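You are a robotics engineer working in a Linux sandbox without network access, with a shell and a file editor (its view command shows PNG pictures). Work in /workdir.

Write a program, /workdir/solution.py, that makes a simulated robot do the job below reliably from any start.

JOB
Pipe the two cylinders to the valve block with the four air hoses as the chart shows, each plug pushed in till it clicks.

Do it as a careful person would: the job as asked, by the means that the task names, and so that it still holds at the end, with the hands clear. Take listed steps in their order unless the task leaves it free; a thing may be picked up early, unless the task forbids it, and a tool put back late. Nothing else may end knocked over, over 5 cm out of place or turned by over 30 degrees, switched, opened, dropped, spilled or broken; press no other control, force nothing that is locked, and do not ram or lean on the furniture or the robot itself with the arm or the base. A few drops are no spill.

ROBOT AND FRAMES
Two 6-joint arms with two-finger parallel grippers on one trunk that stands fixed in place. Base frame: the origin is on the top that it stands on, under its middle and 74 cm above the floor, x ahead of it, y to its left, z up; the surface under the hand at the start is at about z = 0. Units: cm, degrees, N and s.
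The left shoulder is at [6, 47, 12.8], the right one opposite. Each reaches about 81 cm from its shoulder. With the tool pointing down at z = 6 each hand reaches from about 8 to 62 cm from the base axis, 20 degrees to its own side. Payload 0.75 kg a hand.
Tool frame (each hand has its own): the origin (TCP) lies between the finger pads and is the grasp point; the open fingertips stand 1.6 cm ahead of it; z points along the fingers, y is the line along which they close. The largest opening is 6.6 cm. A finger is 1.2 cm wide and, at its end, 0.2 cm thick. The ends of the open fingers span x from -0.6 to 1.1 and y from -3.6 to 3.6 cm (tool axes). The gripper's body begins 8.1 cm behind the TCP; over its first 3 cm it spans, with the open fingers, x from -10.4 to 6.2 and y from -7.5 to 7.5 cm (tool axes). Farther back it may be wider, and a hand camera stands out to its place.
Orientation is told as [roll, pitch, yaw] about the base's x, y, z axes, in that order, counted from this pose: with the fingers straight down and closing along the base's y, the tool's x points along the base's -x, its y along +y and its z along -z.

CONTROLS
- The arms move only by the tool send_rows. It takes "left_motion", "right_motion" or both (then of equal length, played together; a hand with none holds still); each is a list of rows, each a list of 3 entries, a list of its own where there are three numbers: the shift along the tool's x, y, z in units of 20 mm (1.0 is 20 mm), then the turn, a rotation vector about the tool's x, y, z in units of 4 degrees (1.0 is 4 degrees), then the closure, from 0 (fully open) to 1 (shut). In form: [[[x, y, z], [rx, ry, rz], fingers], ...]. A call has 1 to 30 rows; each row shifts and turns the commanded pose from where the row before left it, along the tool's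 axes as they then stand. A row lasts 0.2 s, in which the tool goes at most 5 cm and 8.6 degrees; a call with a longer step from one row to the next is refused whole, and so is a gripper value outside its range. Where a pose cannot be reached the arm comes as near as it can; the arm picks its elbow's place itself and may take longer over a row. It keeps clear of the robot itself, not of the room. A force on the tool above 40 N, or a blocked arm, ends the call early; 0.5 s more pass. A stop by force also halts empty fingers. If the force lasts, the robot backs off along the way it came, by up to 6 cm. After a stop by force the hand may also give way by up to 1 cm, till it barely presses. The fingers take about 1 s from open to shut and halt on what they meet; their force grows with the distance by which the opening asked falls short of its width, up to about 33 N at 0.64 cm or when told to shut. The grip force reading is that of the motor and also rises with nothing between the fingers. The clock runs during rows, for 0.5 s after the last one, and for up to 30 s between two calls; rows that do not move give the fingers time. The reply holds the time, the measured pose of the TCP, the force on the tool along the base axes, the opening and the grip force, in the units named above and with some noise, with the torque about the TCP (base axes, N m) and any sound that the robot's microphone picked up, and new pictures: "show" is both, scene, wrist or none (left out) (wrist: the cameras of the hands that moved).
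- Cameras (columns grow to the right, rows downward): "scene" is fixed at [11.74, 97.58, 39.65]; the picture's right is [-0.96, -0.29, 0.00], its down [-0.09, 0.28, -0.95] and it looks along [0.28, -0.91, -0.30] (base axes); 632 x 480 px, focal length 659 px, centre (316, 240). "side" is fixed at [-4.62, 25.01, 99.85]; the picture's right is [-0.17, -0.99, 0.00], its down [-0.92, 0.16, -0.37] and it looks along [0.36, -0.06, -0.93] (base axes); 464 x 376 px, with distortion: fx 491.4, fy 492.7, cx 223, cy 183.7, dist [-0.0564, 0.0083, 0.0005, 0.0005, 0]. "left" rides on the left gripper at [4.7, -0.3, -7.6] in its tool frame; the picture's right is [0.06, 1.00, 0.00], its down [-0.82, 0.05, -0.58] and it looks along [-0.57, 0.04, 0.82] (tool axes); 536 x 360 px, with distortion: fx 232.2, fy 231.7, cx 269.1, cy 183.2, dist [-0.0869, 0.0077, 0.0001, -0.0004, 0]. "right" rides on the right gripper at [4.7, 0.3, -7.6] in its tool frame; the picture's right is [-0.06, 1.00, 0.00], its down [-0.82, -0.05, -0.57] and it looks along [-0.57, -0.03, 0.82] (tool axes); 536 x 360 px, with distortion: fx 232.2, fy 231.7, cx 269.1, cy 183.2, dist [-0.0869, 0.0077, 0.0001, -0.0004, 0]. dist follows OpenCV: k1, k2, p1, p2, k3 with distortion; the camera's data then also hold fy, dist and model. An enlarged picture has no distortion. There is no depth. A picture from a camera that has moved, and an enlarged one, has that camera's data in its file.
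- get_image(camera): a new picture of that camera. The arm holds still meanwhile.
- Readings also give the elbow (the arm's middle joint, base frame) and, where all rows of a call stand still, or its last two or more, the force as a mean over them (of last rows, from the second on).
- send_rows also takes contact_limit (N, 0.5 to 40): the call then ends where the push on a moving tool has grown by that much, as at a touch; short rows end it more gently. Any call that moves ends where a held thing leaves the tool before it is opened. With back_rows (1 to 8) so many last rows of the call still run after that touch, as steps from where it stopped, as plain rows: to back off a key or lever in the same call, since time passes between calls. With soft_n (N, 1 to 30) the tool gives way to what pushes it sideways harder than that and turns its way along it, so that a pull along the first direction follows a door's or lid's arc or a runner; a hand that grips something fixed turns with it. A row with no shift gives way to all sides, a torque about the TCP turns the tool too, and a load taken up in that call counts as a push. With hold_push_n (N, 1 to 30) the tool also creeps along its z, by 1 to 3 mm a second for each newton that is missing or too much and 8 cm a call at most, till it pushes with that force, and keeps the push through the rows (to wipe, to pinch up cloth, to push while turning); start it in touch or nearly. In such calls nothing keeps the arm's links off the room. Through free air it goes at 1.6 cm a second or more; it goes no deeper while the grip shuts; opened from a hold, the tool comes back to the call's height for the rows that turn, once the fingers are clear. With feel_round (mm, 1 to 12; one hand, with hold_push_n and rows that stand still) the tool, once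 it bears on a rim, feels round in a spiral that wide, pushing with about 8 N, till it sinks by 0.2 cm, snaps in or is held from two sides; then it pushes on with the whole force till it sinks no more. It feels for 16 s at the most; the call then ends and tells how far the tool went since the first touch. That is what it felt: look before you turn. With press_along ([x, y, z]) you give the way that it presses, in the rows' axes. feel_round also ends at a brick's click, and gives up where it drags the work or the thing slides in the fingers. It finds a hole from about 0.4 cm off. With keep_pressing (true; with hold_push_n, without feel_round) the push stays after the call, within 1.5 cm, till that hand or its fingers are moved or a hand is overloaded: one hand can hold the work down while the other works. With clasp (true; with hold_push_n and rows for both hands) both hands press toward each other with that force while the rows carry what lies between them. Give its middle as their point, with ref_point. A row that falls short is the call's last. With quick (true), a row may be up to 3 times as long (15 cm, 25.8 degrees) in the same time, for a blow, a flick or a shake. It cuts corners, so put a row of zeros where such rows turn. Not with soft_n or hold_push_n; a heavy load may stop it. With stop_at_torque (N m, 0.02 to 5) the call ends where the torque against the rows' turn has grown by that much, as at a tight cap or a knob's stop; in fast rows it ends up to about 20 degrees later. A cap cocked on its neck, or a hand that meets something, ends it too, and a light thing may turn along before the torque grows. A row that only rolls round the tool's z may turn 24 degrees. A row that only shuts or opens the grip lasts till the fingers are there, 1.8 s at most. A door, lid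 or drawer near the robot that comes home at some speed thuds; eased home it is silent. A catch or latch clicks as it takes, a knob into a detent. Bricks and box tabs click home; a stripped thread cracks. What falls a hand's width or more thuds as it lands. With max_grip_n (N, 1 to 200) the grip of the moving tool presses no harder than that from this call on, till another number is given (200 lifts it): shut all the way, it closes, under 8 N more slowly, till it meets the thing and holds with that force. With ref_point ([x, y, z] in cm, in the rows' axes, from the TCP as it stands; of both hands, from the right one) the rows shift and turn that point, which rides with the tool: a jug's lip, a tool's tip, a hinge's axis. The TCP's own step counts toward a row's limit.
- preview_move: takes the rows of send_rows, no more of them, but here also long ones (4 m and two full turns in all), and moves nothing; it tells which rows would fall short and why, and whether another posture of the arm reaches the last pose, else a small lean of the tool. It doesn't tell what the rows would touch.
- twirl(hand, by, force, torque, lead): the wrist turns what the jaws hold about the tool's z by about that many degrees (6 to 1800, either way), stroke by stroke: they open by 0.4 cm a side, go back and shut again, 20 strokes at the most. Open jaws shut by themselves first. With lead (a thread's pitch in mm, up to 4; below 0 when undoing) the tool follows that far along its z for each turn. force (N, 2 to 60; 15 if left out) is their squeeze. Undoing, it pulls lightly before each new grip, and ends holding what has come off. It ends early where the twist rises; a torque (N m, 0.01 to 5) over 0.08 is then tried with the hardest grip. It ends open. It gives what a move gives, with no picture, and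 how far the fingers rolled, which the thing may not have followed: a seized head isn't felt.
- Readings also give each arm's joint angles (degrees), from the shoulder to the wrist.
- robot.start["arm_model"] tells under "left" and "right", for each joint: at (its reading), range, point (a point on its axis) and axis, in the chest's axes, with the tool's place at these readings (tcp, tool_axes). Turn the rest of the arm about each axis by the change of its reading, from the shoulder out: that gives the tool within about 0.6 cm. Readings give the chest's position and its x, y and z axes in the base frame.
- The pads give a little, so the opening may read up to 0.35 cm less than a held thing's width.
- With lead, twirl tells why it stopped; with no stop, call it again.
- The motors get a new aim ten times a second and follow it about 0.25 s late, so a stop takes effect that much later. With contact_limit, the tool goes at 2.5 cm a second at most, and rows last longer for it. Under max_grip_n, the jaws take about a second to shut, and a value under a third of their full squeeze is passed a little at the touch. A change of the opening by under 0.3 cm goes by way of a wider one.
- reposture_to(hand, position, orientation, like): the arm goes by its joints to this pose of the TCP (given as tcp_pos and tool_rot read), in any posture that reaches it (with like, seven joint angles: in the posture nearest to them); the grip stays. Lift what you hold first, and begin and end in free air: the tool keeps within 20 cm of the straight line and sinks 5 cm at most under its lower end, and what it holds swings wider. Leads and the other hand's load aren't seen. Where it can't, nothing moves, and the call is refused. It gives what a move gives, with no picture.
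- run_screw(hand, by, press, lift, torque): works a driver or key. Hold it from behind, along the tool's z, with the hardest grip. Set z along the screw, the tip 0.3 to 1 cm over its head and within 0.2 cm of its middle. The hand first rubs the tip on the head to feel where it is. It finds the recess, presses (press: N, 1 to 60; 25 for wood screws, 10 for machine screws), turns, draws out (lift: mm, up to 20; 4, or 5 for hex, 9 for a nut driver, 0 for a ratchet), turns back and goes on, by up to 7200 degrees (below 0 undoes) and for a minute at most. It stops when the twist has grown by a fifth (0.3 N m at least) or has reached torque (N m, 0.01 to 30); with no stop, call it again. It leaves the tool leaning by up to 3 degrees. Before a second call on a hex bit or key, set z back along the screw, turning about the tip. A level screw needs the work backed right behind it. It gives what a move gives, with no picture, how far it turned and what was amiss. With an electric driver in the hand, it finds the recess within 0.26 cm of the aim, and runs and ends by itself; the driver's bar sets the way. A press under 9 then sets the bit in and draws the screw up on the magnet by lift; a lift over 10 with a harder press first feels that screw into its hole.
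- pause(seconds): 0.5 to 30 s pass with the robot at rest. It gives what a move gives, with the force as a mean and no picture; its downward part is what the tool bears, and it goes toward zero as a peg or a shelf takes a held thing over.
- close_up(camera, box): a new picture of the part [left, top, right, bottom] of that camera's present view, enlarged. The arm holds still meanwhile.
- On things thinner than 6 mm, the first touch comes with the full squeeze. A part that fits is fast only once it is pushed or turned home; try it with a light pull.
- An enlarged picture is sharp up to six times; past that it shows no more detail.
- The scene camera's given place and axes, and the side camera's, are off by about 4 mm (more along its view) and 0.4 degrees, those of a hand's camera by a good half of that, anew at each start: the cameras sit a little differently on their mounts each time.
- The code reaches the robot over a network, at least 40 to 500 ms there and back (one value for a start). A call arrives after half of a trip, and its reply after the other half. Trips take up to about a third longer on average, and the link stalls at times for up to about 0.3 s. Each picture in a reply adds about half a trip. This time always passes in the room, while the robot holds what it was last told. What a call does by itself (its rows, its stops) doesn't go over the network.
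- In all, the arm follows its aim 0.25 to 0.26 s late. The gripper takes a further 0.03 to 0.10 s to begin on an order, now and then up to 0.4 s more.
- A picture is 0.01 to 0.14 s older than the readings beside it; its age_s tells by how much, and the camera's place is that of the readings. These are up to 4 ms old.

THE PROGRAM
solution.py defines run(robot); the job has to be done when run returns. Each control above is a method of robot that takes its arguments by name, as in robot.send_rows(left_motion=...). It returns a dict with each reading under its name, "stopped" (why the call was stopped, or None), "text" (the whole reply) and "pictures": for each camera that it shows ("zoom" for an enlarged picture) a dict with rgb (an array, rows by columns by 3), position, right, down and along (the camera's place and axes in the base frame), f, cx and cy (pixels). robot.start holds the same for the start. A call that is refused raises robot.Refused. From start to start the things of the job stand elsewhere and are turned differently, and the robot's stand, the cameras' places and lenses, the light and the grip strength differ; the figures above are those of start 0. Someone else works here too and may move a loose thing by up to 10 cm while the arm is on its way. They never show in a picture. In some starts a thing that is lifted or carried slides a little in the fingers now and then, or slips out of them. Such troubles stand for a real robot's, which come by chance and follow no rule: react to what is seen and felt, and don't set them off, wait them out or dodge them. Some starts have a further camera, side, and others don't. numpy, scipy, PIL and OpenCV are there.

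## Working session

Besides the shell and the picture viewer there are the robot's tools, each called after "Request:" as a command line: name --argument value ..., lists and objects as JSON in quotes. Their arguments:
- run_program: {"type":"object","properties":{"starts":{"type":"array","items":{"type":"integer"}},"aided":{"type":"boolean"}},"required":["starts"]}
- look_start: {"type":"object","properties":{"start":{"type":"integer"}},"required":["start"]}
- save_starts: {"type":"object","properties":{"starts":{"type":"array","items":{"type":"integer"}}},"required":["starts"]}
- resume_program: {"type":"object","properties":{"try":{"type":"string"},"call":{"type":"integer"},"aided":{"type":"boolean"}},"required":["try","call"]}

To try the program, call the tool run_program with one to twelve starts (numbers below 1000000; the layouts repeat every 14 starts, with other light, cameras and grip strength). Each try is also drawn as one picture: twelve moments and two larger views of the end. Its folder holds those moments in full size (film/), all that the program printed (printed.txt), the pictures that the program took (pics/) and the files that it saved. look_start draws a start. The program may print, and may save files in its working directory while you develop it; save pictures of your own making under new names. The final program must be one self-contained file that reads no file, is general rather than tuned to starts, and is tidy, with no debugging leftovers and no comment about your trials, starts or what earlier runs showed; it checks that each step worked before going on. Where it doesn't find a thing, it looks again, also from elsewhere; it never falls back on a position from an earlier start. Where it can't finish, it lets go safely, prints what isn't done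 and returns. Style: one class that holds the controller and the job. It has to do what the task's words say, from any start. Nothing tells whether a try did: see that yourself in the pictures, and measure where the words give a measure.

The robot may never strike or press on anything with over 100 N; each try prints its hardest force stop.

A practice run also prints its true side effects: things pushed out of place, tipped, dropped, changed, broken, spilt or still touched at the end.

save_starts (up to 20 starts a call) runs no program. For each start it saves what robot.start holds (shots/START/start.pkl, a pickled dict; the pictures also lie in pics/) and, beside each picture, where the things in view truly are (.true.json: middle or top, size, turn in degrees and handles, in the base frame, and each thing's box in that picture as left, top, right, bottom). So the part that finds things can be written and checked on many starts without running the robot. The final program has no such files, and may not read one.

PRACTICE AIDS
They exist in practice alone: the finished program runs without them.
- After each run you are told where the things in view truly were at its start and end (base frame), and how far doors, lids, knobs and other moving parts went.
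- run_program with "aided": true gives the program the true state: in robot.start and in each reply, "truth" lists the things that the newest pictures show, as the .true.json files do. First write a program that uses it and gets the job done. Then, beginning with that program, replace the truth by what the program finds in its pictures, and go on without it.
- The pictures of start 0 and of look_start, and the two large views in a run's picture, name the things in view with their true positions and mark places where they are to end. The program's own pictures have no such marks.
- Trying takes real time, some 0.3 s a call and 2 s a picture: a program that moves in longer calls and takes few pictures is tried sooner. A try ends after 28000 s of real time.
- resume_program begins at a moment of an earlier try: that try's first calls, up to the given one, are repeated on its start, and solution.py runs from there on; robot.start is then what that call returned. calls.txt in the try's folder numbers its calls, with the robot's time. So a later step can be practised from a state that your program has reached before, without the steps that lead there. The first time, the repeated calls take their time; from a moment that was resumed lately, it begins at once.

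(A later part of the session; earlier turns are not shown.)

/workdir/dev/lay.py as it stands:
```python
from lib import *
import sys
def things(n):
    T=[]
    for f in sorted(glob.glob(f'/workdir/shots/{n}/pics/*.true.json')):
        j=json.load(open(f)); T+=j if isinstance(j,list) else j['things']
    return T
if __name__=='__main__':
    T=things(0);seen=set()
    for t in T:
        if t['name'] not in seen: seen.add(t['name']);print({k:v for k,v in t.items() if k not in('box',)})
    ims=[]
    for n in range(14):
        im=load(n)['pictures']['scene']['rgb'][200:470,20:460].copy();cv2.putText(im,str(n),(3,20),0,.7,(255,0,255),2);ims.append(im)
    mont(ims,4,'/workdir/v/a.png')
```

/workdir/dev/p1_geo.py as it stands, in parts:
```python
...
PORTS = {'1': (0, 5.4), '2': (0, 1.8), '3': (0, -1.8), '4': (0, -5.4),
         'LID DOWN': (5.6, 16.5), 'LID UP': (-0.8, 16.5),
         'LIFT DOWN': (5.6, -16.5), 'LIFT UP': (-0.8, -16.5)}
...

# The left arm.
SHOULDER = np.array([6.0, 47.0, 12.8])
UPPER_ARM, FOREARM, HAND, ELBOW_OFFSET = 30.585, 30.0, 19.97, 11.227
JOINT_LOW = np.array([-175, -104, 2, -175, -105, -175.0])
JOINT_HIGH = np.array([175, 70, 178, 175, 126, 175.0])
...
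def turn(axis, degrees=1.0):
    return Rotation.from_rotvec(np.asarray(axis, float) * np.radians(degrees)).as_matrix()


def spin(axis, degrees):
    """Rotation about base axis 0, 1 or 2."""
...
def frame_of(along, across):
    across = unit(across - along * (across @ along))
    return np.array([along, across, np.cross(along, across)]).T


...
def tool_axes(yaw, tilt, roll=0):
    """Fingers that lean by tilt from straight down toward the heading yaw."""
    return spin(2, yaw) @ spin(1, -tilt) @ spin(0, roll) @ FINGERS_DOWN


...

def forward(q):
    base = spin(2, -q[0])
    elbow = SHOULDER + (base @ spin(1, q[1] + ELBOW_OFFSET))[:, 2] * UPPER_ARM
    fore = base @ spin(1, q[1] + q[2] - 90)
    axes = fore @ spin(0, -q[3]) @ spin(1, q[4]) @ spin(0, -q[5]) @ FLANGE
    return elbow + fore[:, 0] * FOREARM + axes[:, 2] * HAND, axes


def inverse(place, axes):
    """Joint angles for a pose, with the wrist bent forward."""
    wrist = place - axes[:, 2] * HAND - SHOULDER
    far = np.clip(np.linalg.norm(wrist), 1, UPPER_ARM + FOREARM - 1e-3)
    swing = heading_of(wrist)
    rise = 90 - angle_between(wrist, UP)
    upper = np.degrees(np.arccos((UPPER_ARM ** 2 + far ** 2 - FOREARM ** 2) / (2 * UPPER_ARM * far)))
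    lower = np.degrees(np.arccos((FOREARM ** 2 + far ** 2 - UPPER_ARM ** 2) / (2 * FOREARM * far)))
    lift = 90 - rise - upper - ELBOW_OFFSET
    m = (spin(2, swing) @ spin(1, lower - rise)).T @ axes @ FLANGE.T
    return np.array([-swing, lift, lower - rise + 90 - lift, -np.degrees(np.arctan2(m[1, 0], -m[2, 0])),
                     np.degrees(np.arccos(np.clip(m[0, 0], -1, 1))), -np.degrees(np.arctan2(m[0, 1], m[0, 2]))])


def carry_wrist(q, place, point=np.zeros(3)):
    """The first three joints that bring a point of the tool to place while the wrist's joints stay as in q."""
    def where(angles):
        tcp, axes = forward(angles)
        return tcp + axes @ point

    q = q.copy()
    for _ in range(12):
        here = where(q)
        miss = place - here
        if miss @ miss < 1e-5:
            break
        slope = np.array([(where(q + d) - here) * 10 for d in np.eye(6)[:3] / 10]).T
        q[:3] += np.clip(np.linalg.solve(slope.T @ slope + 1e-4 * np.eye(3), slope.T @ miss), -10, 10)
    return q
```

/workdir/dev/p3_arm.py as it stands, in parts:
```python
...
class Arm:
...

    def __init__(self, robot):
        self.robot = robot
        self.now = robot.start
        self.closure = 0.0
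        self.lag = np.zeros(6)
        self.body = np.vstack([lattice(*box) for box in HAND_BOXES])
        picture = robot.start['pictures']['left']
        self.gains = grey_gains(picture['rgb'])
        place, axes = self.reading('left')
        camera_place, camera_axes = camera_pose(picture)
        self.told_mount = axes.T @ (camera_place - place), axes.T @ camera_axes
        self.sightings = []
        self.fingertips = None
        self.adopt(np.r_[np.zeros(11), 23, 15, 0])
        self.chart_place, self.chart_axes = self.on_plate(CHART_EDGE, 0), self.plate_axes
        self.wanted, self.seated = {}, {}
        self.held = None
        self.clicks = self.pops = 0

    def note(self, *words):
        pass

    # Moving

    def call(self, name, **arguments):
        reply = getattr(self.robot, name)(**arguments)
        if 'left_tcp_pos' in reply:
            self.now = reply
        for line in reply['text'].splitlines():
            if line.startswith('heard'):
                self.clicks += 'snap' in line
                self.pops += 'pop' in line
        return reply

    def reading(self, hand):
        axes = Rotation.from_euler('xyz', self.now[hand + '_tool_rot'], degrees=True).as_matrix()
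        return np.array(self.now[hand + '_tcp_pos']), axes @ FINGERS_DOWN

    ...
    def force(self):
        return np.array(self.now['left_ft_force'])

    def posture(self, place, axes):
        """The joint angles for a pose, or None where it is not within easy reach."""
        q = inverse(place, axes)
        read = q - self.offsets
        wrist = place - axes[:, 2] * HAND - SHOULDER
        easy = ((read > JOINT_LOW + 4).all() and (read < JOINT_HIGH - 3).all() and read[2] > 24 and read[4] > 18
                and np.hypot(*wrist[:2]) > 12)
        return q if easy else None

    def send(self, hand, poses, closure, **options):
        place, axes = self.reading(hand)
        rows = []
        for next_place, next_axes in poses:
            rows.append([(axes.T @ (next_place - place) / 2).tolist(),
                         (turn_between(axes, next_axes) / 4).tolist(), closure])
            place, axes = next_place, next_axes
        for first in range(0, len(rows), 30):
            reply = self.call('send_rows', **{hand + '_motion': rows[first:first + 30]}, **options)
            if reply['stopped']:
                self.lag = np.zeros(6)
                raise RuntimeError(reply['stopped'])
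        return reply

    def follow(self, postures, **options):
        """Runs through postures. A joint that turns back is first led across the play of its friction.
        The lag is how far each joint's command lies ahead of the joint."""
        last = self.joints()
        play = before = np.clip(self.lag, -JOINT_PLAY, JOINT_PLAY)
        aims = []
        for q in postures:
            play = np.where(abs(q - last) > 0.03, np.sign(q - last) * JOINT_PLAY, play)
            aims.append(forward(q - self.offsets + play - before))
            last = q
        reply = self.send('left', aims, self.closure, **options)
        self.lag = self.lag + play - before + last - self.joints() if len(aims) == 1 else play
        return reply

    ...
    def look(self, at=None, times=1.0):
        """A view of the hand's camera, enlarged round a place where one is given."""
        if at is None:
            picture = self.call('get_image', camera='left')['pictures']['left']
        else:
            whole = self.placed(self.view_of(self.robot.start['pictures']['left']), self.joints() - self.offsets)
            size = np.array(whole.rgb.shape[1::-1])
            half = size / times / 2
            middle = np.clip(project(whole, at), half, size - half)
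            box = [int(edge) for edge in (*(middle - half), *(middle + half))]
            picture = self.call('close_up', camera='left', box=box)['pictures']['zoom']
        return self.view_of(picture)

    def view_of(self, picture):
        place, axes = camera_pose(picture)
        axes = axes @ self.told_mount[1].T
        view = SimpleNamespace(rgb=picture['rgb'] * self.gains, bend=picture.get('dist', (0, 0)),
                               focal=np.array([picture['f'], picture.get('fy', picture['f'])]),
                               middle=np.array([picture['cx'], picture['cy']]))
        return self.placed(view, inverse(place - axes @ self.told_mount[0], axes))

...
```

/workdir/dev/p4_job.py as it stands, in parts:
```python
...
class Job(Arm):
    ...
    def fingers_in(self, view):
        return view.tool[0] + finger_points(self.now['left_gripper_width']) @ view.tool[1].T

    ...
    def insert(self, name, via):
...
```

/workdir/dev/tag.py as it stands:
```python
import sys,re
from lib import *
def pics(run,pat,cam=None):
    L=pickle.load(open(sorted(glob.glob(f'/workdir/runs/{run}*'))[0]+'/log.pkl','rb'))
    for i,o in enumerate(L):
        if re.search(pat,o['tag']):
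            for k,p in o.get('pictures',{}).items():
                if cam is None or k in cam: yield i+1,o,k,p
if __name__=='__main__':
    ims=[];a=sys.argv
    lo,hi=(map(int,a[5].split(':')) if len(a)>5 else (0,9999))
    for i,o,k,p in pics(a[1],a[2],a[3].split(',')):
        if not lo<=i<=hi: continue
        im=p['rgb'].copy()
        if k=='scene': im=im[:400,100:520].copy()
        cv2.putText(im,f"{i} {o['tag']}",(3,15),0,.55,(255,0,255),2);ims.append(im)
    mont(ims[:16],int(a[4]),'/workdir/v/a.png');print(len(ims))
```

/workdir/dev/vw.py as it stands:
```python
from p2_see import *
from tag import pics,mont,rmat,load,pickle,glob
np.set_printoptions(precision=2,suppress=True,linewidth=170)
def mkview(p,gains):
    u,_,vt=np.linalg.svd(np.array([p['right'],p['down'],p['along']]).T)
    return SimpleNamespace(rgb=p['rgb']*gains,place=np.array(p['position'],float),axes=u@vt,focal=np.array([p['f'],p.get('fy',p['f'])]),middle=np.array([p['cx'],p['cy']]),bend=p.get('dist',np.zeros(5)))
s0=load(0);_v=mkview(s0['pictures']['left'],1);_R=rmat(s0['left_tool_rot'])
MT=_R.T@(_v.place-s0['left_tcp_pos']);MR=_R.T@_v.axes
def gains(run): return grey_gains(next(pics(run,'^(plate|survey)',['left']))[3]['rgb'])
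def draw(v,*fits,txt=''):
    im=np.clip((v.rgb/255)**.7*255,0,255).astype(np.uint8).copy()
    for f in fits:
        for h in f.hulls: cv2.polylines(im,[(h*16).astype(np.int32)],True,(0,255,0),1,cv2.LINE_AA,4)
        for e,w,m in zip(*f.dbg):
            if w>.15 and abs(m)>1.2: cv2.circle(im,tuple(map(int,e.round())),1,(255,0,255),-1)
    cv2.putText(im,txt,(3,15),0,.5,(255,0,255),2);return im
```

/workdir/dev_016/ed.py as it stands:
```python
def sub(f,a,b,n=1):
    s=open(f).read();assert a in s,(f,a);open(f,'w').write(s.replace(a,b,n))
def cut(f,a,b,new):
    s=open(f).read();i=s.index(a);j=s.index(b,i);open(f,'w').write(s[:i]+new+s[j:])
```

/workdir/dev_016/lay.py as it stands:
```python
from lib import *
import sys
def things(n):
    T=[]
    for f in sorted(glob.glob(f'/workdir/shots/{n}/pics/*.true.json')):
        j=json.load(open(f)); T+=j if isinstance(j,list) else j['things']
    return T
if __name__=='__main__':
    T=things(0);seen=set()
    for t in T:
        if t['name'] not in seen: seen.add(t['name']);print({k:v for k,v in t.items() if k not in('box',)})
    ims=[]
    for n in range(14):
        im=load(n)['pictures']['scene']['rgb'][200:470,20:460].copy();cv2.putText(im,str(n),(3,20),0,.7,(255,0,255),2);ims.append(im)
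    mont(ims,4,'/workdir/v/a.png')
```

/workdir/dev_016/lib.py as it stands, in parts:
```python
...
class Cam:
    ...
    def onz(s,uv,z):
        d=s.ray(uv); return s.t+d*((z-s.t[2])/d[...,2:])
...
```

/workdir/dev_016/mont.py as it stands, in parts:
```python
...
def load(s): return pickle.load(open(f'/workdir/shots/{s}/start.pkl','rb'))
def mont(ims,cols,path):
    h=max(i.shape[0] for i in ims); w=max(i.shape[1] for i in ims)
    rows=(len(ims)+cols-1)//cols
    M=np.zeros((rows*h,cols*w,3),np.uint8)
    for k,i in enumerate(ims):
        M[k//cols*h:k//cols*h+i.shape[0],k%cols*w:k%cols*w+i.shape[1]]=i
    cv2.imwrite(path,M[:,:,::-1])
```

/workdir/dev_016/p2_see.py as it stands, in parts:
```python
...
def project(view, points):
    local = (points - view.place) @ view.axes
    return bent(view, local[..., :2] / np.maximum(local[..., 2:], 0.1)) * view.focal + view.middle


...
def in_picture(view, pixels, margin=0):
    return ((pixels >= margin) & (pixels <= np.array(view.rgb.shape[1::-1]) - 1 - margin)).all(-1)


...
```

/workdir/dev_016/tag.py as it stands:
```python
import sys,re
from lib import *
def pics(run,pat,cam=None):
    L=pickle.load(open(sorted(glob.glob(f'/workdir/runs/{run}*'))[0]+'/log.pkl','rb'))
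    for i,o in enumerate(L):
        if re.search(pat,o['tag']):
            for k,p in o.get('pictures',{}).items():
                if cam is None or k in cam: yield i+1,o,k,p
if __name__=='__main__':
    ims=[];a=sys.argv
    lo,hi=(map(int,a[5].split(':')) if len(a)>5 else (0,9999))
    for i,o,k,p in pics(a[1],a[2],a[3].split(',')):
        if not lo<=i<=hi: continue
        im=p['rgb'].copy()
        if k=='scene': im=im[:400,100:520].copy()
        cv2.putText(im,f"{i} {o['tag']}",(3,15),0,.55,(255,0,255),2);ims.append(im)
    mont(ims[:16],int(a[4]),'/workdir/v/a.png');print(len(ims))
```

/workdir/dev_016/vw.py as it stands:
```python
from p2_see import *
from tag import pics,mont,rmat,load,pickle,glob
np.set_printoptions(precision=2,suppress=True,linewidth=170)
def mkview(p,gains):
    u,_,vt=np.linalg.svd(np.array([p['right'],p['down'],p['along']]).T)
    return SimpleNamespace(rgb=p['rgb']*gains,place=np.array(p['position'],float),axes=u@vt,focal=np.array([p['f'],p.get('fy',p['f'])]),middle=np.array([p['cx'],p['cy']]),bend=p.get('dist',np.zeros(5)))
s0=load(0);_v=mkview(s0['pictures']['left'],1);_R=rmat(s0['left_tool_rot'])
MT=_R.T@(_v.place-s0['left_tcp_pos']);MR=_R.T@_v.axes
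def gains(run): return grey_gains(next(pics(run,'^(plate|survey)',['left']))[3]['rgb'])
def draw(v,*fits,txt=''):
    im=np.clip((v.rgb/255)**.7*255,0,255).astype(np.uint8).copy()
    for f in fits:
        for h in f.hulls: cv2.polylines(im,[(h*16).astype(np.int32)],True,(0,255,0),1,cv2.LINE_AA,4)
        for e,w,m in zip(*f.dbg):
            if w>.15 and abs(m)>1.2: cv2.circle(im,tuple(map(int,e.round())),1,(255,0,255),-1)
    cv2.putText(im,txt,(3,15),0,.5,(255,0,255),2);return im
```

View /workdir/v/a.png

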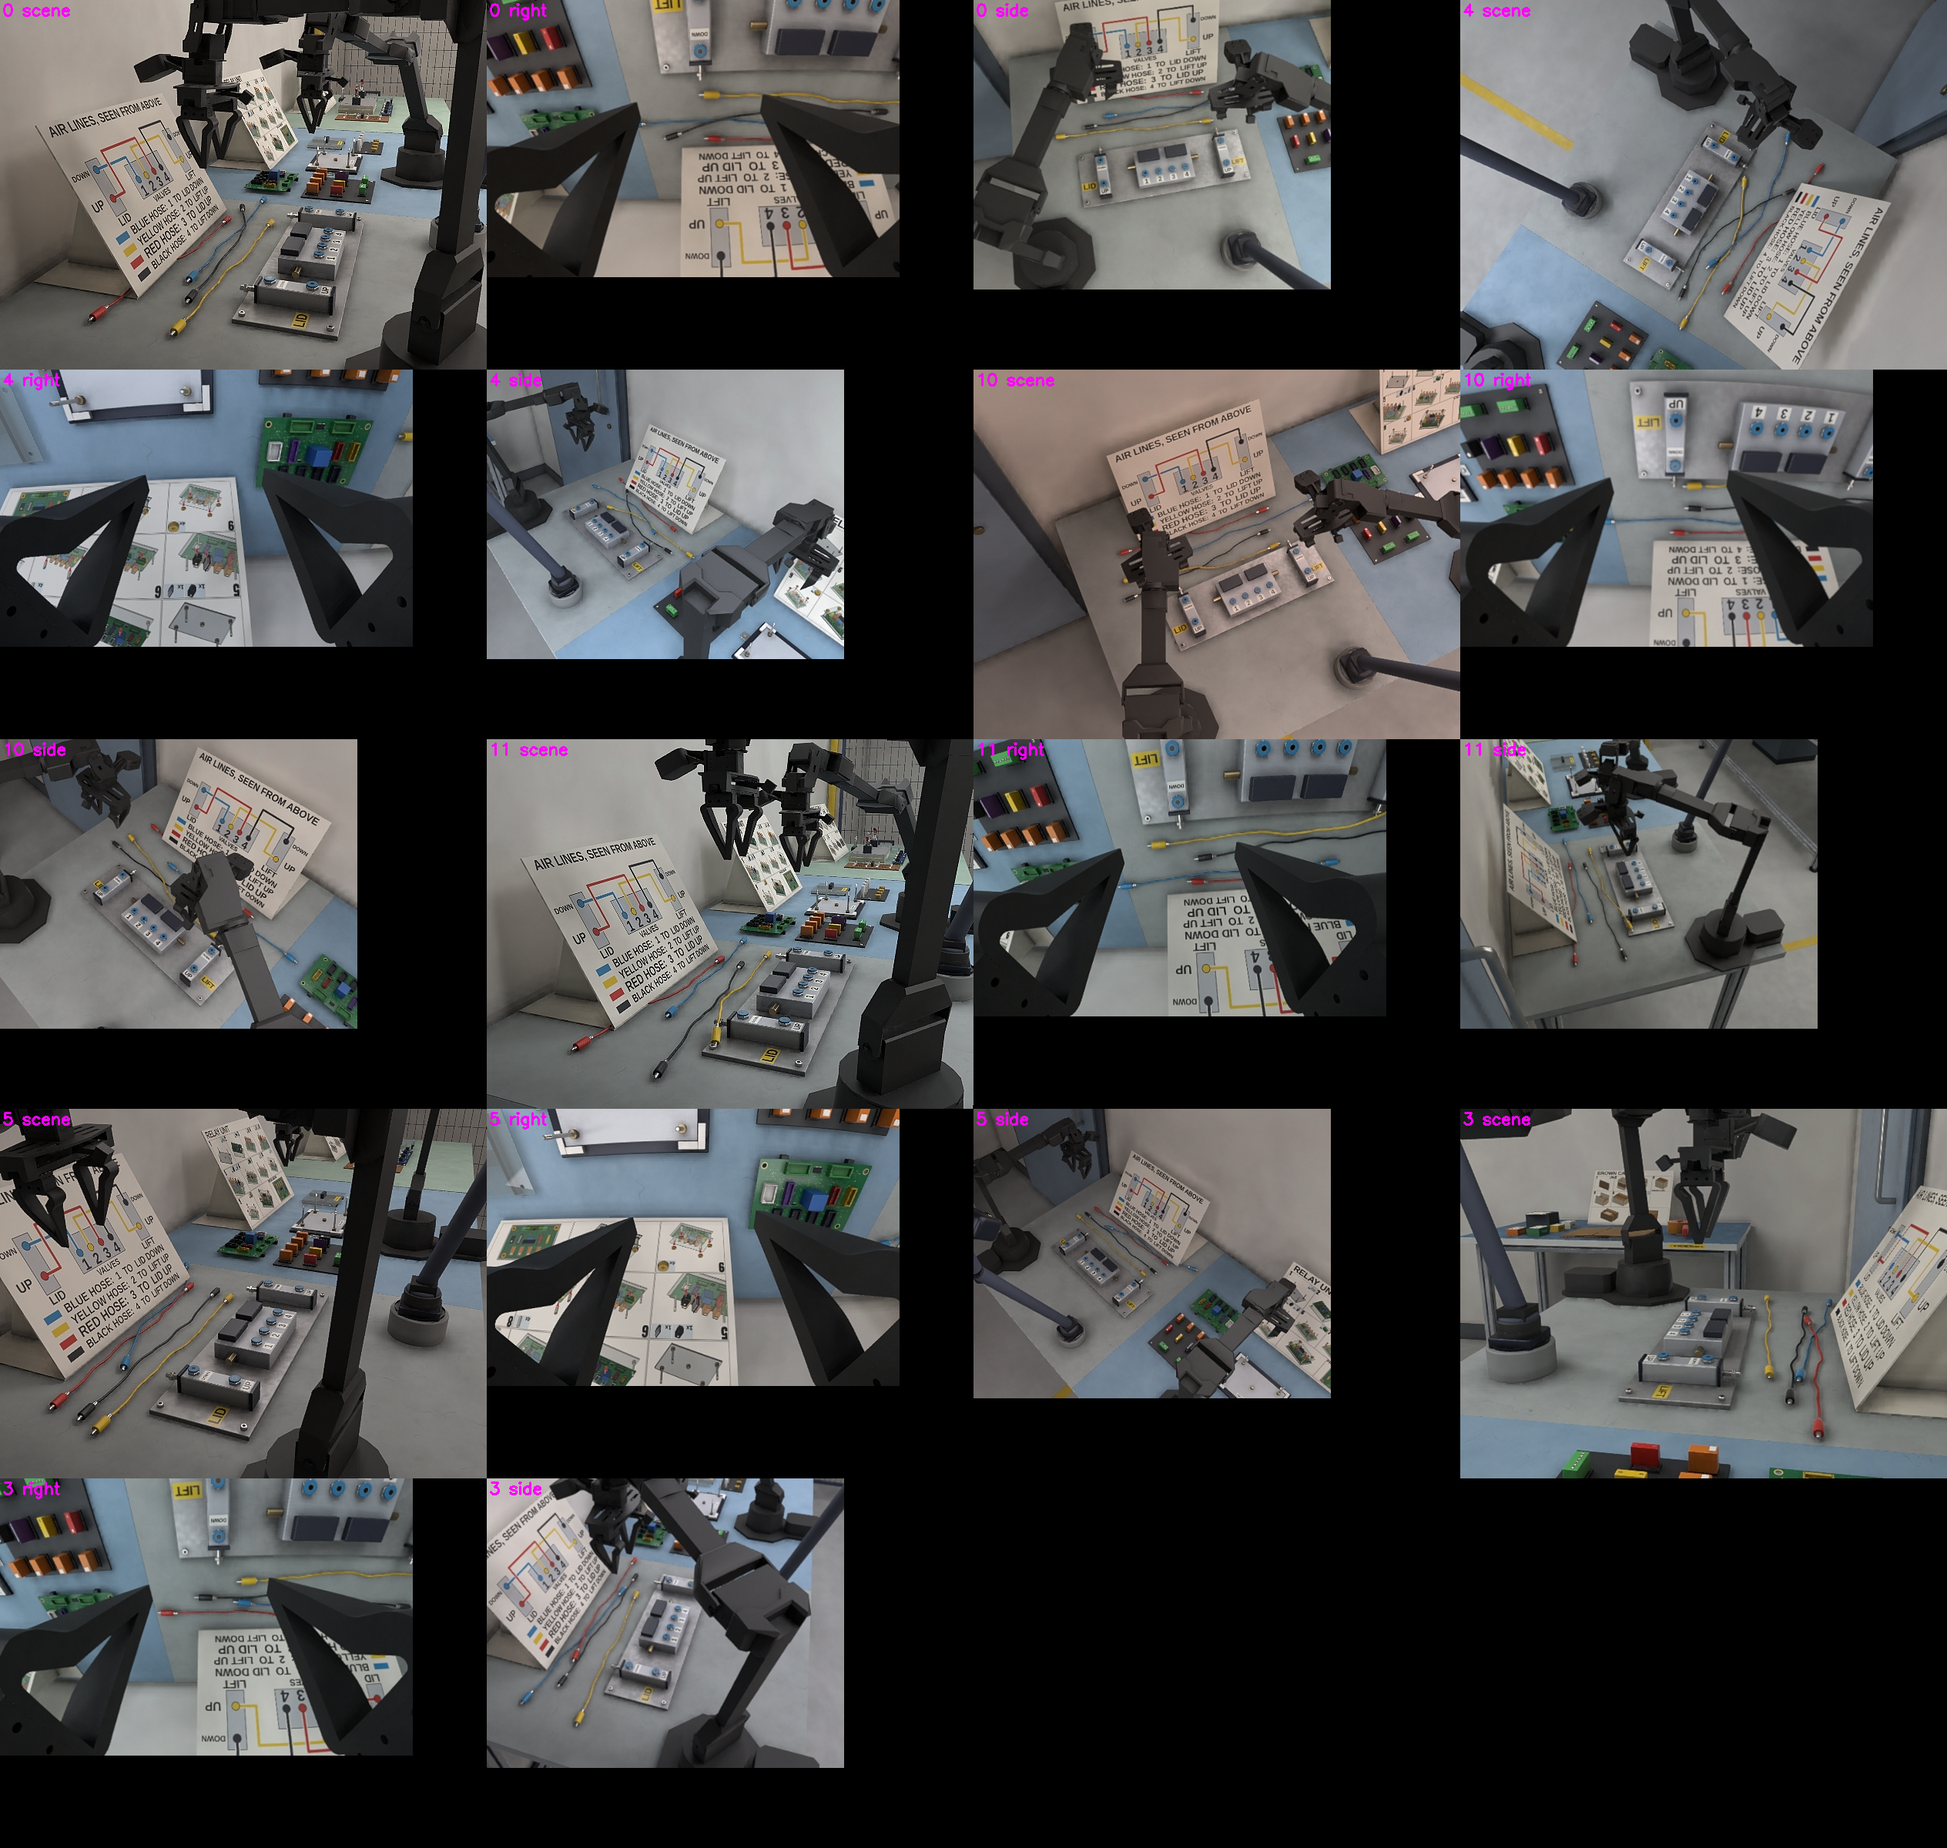

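```bash
cd /workdir/dev; python - <<'EOF'
from lay import *
rows={1:18.3,6:18.3,12:18.3,2:28.3,7:28.3,9:28.3,10:28.3}
for n in range(14):
    T=things(n);row=rows.get(n,23.3);out=[]
    ch=[t['centre'] for t in T if t['name']=='air line chart'][:1]
    for c in ('black','yellow','blue','red'):
        P={tuple(t['centre']) for t in T if t['name']==c+' hose plug'}
        H=[t for t in T if t['name']==c+' air hose']
        P=sorted(P,key=lambda p:-p[1])
        out.append(c[:4]+' '+' '.join(f'({p[0]-row:.1f},{p[1]-15:.1f},{p[2]:.1f})' for p in P))
    print(n,row,ch,' | '.join(out))
c=Cam(load(5)['pictures']['right']);print(c.onz([315,140],0),c.onz([5,143],0))
EOF
```

```text
0 23.3 [[58.2, 15.1, 13.3]] blac (17.4,18.6,0.6) (22.1,-22.7,0.6) | yell (15.9,27.0,0.6) (13.5,-14.8,0.6) | blue (19.9,12.4,0.6) (18.9,-29.5,0.6) | red (28.4,27.2,0.7) (23.0,-14.2,0.6)
1 18.3 [] blac (22.2,26.7,0.7) (15.3,-14.1,0.7) | yell (13.0,11.7,0.6) (14.1,-30.3,0.6) | blue (17.1,13.4,0.6) (18.3,-28.5,0.6) | red (23.4,20.4,0.6) (23.1,-21.5,0.6)
2 28.3 [] blac (15.4,26.4,0.7) (15.9,-15.5,0.7) | yell (13.0,13.4,0.6) (12.1,-28.6,0.6) | blue (20.0,14.4,0.6) (25.5,-27.1,0.6) | red (21.8,25.2,0.6) (22.3,-16.4,0.6)
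3 23.3 [] blac (20.1,22.8,0.7) (17.1,-19.0,0.7) | yell (11.9,30.6,0.6) (14.0,-11.3,0.6) | blue (25.6,29.6,0.6) (18.5,-11.8,0.6) | red (20.5,15.0,0.7) (20.4,-26.9,0.6)
4 23.3 [] blac (23.6,17.2,0.7) (12.7,-21.7,0.6) | yell (11.5,12.7,0.6) (17.2,-28.1,0.6) | blue (15.4,30.0,0.7) (15.5,-10.8,0.7) | red (27.3,27.0,0.7) (22.2,-14.4,0.6)
5 23.3 [] blac (17.3,26.4,0.7) (16.8,-15.5,0.7) | yell (13.8,28.0,0.6) (13.2,-14.0,0.6) | blue (19.2,14.0,0.6) (29.0,-26.0,0.7) | red (22.5,26.0,0.6) (23.1,-15.9,0.6)
6 18.3 [[53.2, 15.0, 13.3]] blac (18.4,21.1,0.6) (16.4,-20.7,0.6) | yell (11.1,20.8,0.6) (13.2,-21.0,0.6) | blue (12.1,30.0,0.6) (19.9,-11.2,0.6) | red (21.7,20.1,0.6) (21.4,-21.9,0.6)
7 28.3 [] blac (16.5,25.3,0.7) (16.8,-16.7,0.7) | yell (12.7,21.4,0.6) (12.5,-20.6,0.6) | blue (20.2,21.0,0.6) (20.2,-21.0,0.6) | red (23.4,21.0,0.6) (23.4,-21.0,0.6)
8 23.3 [] blac (16.7,16.0,0.7) (17.4,-25.9,0.7) | yell (11.8,21.7,0.6) (12.4,-20.3,0.6) | blue (19.0,29.6,0.6) (18.4,-12.4,0.6) | red (21.9,14.7,0.6) (24.5,-27.1,0.6)
9 28.3 [] blac (16.1,17.0,0.7) (21.6,-24.6,0.7) | yell (9.0,29.3,0.6) (13.3,-12.4,0.6) | blue (20.4,14.5,0.6) (25.3,-27.1,0.6) | red (16.5,27.7,0.6) (20.8,-14.0,0.6)
10 28.3 [] blac (13.6,29.5,0.6) (16.0,-12.3,0.6) | yell (18.7,28.0,0.6) (11.0,-12.9,0.6) | blue (19.6,10.8,0.6) (19.6,-31.2,0.6) | red (27.0,26.1,0.7) (22.5,-15.2,0.7)
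11 23.3 [] blac (12.7,29.1,0.6) (16.7,-12.7,0.6) | yell (8.5,20.0,1.9) (13.4,-20.9,0.6) | blue (19.7,12.7,0.6) (22.1,-29.2,0.6) | red (26.9,27.2,0.7) (22.2,-14.3,0.7)
12 18.3 [] blac (14.2,26.9,0.7) (18.1,-14.9,0.7) | yell (12.6,13.3,0.6) (10.0,-28.6,0.6) | blue (20.2,21.0,0.6) (20.2,-21.0,0.6) | red (23.4,21.0,0.6) (23.4,-21.0,0.6)
13 23.3 [[58.2, 15.0, 13.3]] blac (16.7,21.0,0.7) (16.7,-21.0,0.7) | yell (13.0,19.2,0.6) (13.3,-22.7,0.6) | blue (19.9,20.9,0.6) (20.2,-21.0,0.6) | red (17.5,32.7,0.6) (17.7,-8.8,0.6)
[ 47.54 -41.53   0.  ] [ 44.49 -86.31   0.  ]
```

```bash
cd /workdir/dev; cat design.py | head -50; python - <<'EOF'
from lib import *
c=Cam(load(11)['pictures']['side']);k=2528/1976
for u,v in ((1545,1035),(1810,970),(1500,840)): print(c.onz([u*k-632*3,v*k-960],0))
c=Cam(load(4)['pictures']['scene'])
for u,v in ((1880,130),(1930,160)): print(c.onz([u*k-632*3,v*k],0))
print(load(0)['arm_model']['right'])
EOF
```

```text
from vw import *
rng=np.random.default_rng(0)
PP=np.array([[x,y,4.6] for x,y in PORTS.values()])
lens=mkview(s0['pictures']['left'],1)
def easy(p,R):
    q=inverse(p,R);return np.linalg.norm(forward(q)[0]-p)<.01 and (q>JOINT_LOW+12).all() and (q<JOINT_HIGH-10).all() and q[2]>30 and q[4]>25
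def cam(q,x):
    p,R=forward(q+np.r_[0,x[:5]]);v=SimpleNamespace(**vars(lens));v.place=p+R@(MT+x[5:8]);v.axes=R@turn(x[8:11])@MR;return v
sig=np.r_[.7,.7,4,4,4,[.1]*3,[.3]*3,9,9,9]
def pts(row,x): return PP@spin(2,x[13]).T+[row+x[11],15+x[12],0]
def tool(c): return spin(2,c[3])@spin(1,-c[4])@spin(0,c[5])@FINGERS_DOWN
def info(c,row):
    p=np.array(c[:3])+[row,15,0];R=tool(c)
    if not easy(p,R): return None
    q=inverse(p,R);x=np.zeros(14);v=cam(q,x);P=pts(row,x);uv=project(v,P);d=v.place-P;r=np.linalg.norm(d,axis=1)
    ok=in_picture(v,uv,22)&(uv[:,1]<np.where(abs(uv[:,0]-270)>150,145,np.where(abs(uv[:,0]-270)<50,150,115)))&(d[:,2]/r>.72)&(r<42)
    if ok.sum()<5: return None
    J=np.array([((project(cam(q,e),pts(row,e))-uv)[ok]).ravel()*100 for e in np.eye(14)/100]).T/.5
    return J.T@J,ok.sum(),q
def tj(row):
    T=[]
    for P,R in [([0,5,8],grip_axes(-UP,np.cross(level(-25),-UP))),([0,-16,8],grip_axes(-UP,np.cross(level(-45),-UP))),([3,16,8],grip_axes(-UP,np.cross(level(-100),-UP)))]+[(P,grip_axes(level(h),np.cross(-UP,level(h)))) for P,h in(([18,25,1.5],90),([14,12,1.5],55),([27,27,1.5],95))]:
        q=inverse(np.array(P)+[row,15,0],R)
        def f(x): return spin(2,-x[13])@(forward(q+np.r_[0,x[:5]])[0]-[row+x[11],15+x[12],0])
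        T.append(np.array([(f(e)-f(e*0))*100 for e in np.eye(14)/100]).T)
    return np.vstack(T)
rows=(18.3,23.3,28.3);TJ=[tj(r) for r in rows];C=[]
while len(C)<260:
    c=np.array([rng.integers(-14,10),rng.integers(-10,16),rng.integers(20,32),rng.integers(-12,13)*5,rng.integers(-2,8)*5,rng.integers(-6,7)*5])
    I=[]
    for r in rows:
        I.append(info(c,r))
        if I[-1] is None: break
    else:
        if all(np.hypot(*(c[:2]+[r,15]-tool(c)[:2,2]*k))>17 for r in rows for k in(0,10,20)): C.append((c,I))
def err(S): return [np.sqrt(np.diag(T@np.linalg.inv(np.diag(1/sig**2)+sum(C[i][1][k][0] for i in S))@T.T)) for k,T in enumerate(TJ)]
def cost(S): return np.sqrt(np.mean(np.square(err(S))))
for n in(3,4,5):
    S=list(range(n))
    for it in range(3):
        for j in range(n): S[j]=min(range(len(C)),key=lambda i:cost(S[:j]+[i]+S[j+1:]))
    print(n,cost(S),np.max(err(S),0))
    for i in S: print('  ',C[i][0],[a[1] for a in C[i][1]],C[i][1][1][2].round())
[66.35 55.7   0.  ]
[-10.26  55.88   0.  ]
[ 79.49 -36.12   0.  ]
[53.26 57.8   0.  ]
[69.3  57.52  0.  ]
{'at': [62.96, 34.09, 0.0, 39.66, 0.09, 107.3, 62.74], 'range': [[-175.0, 175.0], [-104.0, 70.0], [0.0, 0.0], [2.0, 178.0], [-175.0, 175.0], [-105.0, 126.0], [-175.0, 175.0]], 'point': [[6.0, -47.0, -4.8], [6.0, -47.0, 0.0], [6.0, -47.0, 0.0], [15.89, -27.63, 21.51], [24.62, -10.53, 27.11], [28.98, -1.98, 29.91], [28.88, -2.14, 19.44]], 'axis': [[0.0, 0.0, 1.0], [-0.8907, 0.4546, 0.0], [0.0, 0.0, 0.0], [-0.8907, 0.4546, 0.0], [0.4365, 0.8551, 0.2799], [-0.8909, 0.4543, 0.0014], [-0.0095, -0.0155, -0.9998]], 'slides': [False, False, False, False, False, False, False], 'tcp': [28.8, -2.29, 9.94], 'tool_axes': [[-1.0, -0.0034, 0.0088], [-0.0035, 0.9999, -0.0155], [-0.0087, -0.0155, -0.9998]]}
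```

```bash
cd /workdir/dev; python - <<'EOF'
import re
from ed import *
g=open('p1_geo.py').read()
i=g.index('def forward(q):');kin=g[i:];g=g[:i].rstrip()+'\n'
g=g.replace("# The left arm.\nSHOULDER = np.array([6.0, 47.0, 12.8])","# The arms.\nSHOULDERS = {'left': np.array([6.0, 47.0, 12.8]), 'right': np.array([6.0, -47.0, 12.8])}")
open('p1_geo.py','w').write(g)
kin=kin.replace('\n\n\n','\n\n').replace('def forward(q)','def FWD(self, q)').replace('def inverse(place','def INV(self, place').replace('def carry_wrist(q','def CW(self, q')
kin='\n'.join('    '+l if l else l for l in kin.rstrip().split('\n'))+'\n\n'
a=open('p3_arm.py').read()
a=a.replace('    # Moving\n\n','    # Kinematics\n\n'+kin+'    # Moving\n\n')
def conv(s):
    s=re.sub(r'(?<![\w.])(forward|inverse|carry_wrist)\(',r'self.\1(',s)
    s=re.sub(r'SHOULDER(?!S)','self.shoulder',s)
    return s.replace('FWD','forward').replace('def INV','def inverse').replace('def CW','def carry_wrist')
a=conv(a)
a=a.replace("def __init__(self, robot):\n        self.robot = robot\n","def __init__(self, robot, side='left'):\n        self.robot, self.side, self.shoulder = robot, side, SHOULDERS[side]\n")
a=a.replace("self.reading('left')","self.reading()").replace("['pictures']['left']","['pictures'][self.side]").replace("camera='left'","camera=self.side")
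a=a.replace("if 'left_tcp_pos' in reply","if self.side + '_tcp_pos' in reply").replace("self.now['left_ft_force']","self.now[self.side + '_ft_force']")
a=a.replace("def reading(self, hand):","def reading(self):").replace("self.now[hand + ","self.now[self.side + ")
a=a.replace("def send(self, hand, poses, closure, **options):\n        place, axes = self.reading(hand)","def send(self, poses, **options):\n        place, axes = self.reading()").replace("/ 4).tolist(), closure])","/ 4).tolist(), self.closure])").replace("{hand + '_motion'","{self.side + '_motion'")
a=a.replace("self.send('left', aims, self.closure, **options)","self.send(aims, **options)").replace("self.send('left', [self.forward(q - self.offsets + lag - self.lag)], self.closure)","self.send([self.forward(q - self.offsets + lag - self.lag)])")
a=a.replace("    def posture(self","    def opening(self):\n        return self.now[self.side + '_gripper_width']\n\n    def posture(self")
open('p3_arm.py','w').write(a)
j=conv(open('p4_job.py').read()).replace("self.now['left_gripper_width']","self.opening()").replace("self.reading('left')","self.reading()")
open('p4_job.py','w').write(j)
EOF
cat > design_r.py <<'EOF'
from off2 import *
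rng=np.random.default_rng(0)
st=load(0);a=Job(SimpleNamespace(start=st),'right');lens=a.view_of(st['pictures']['right'])
PP=np.array([[x,y,4.6] for x,y in PORTS.values()])
def easy(p,R):
    q=a.inverse(p,R);return np.linalg.norm(a.forward(q)[0]-p)<.01 and (q>JOINT_LOW+12).all() and (q<JOINT_HIGH-10).all() and q[2]>30 and q[4]>25 and q[2]<150
MT,MR=a.told_mount
def cam(q,x):
    p,R=a.forward(q+np.r_[0,x[:5]]);v=SimpleNamespace(**vars(lens));v.place=p+R@(MT+x[5:8]);v.axes=R@turn(x[8:11])@MR;return v
sig=np.r_[.7,.7,4,4,4,[.25]*3,[.3]*3,9,9,9]
def pts(row,x): return PP@spin(2,x[13]).T+[row+x[11],15+x[12],0]
def info(c,row):
    p=np.array(c[:3])+[row,15,0];R=tool_axes(*c[3:])
    if not easy(p,R): return None
    q=a.inverse(p,R);x=np.zeros(14);v=cam(q,x);P=pts(row,x);uv=project(v,P);d=v.place-P;r=np.linalg.norm(d,axis=1)
    ok=in_picture(v,uv,22)&(uv[:,1]<np.where(abs(uv[:,0]-270)>150,145,np.where(abs(uv[:,0]-270)<50,150,115)))&(d[:,2]/r>.68)&(r<40)
    if ok.sum()<6: return None
    J=np.array([((project(cam(q,e),pts(row,e))-uv)[ok]).ravel()*100 for e in np.eye(14)/100]).T/.5
    return J.T@J,ok.sum(),q
PINCH=frame_of(-spin(1,31)[:,2],-spin(1,31)[:,0])
def tj(row):
    q=a.inverse(np.array([row+25.2+5,-5,8.5]),PINCH)
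    def f(x):
        p,R=a.forward(q+np.r_[0,x[:5]]);return np.concatenate([spin(2,-x[13])@(p+R[:,2]*k-[row+x[11],15+x[12],0]) for k in (0,20)])
    return np.array([(f(e)-f(e*0))*100 for e in np.eye(14)/100]).T
rows=(18.3,23.3,28.3);TJ=[tj(r) for r in rows];C=[]
for r in rows: print(PINCH[:,2],a.inverse(np.array([r+25.2+5,-5,8.5]),PINCH),a.posture(np.array([r+25.2+5,-5,8.5]),PINCH))
n=0
while len(C)<200 and n<400000:
    n+=1
    c=np.array([rng.integers(-14,12),rng.integers(-22,4),rng.integers(17,30),rng.integers(-12,26)*5,rng.integers(-2,10)*5,rng.integers(-9,10)*5])
    I=[]
    for r in rows[::-1]:
        I.insert(0,info(c,r))
        if I[0] is None: break
    else:
        if all(np.hypot(*(c[:2]+[r,15]-tool_axes(*c[3:])[:2,2]*k))>17 for r in rows for k in(0,10,20)): C.append((c,I))
print(len(C),n)
def err(S): return [np.sqrt(np.diag(T@np.linalg.inv(np.diag(1/sig**2)+sum(C[i][1][k][0] for i in S))@T.T)) for k,T in enumerate(TJ)]
def cost(S): return np.sqrt(np.mean(np.square(err(S))))
for n in(2,3,4,5):
    S=list(range(n))
    for it in range(3):
        for j in range(n): S[j]=min(range(len(C)),key=lambda i:cost(S[:j]+[i]+S[j+1:]))
    print(n,cost(S),np.max(err(S),0))
    for i in S: print('  ',C[i][0],[x[1] for x in C[i][1]],C[i][1][1][2].round())
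EOF
timeout 500 python design_r.py
```

```text
[-0.  1.  0.] [ -27.4    46.82   86.24 -109.49   70.35  105.47] [ -27.4    46.82   86.24 -109.49   70.35  105.47]
[-0.  1.  0.] [ -24.88   53.91   70.97 -104.86   69.81   96.54] [ -24.88   53.91   70.97 -104.86   69.81   96.54]
[-0.  1.  0.] [-22.76  63.75  50.3  -99.71  69.31  84.83] [-22.76  63.75  50.3  -99.71  69.31  84.83]
200 208425
2 0.31300178430574294 [0.43 0.24 0.2  0.45 0.24 0.33]
   [  4 -20  26  30   5 -10] [6, 6, 6] [-68.  27.  46.  12. 109. -35.]
   [  7 -17  24  20 -10  30] [6, 6, 6] [-50.  25.  59. -31.  89. -34.]
3 0.11644579582653333 [0.12 0.13 0.09 0.17 0.13 0.11]
   [  9 -16  27   0 -10  45] [6, 6, 6] [-48.  14.  75. -39.  64. -43.]
   [ 4 -9 22 20 -5 45] [6, 6, 6] [-56.  26.  66. -41.  67. -28.]
   [  0 -14  23  15   0   5] [6, 6, 6] [-69.  31.  45.  -3. 100. -55.]
4 0.08597555209650316 [0.09 0.08 0.08 0.11 0.08 0.09]
   [  9 -16  27   0 -10  45] [6, 6, 6] [-48.  14.  75. -39.  64. -43.]
   [  1 -12  25   5  10  40] [6, 6, 6] [-66.   9.  84. -15.  49. -51.]
   [  1 -15  27   0   5  10] [6, 6, 6] [-69.  25.  48.   1.  96. -68.]
   [  2 -14  25  50   5  30] [6, 6, 6] [-57.  26.  54. -29.  91.  -9.]
5 0.06778406141798912 [0.07 0.07 0.05 0.09 0.07 0.06]
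   [  9 -16  27   0 -10  45] [6, 6, 6] [-48.  14.  75. -39.  64. -43.]
   [ 0 -1 26  5 10 45] [6, 6, 6] [-71.  29.  54. -13.  53. -58.]
   [ -2 -10  24  30   5  20] [6, 6, 6] [-69.  27.  51. -12.  85. -39.]
   [  3 -11  21  15   0  45] [6, 6, 6] [-57.  18.  81. -40.  55. -27.]
   [ -1 -17  25  -5   0   0] [6, 6, 6] [-70.  27.  47.  -0. 106. -75.]
```

```bash
cd /workdir/dev; python - <<'EOF'
from tag import *
ims=[]
for r in ('016','017'):
    for i,o,k,p in pics(r,'read_chart'): ims.append(p['rgb'])
    ims.append([p['rgb'] for i,o,k,p in pics(r,'^fetch')][0])
mont(ims,2,'/workdir/v/a.png')
EOF
```

```text
(no output)
```

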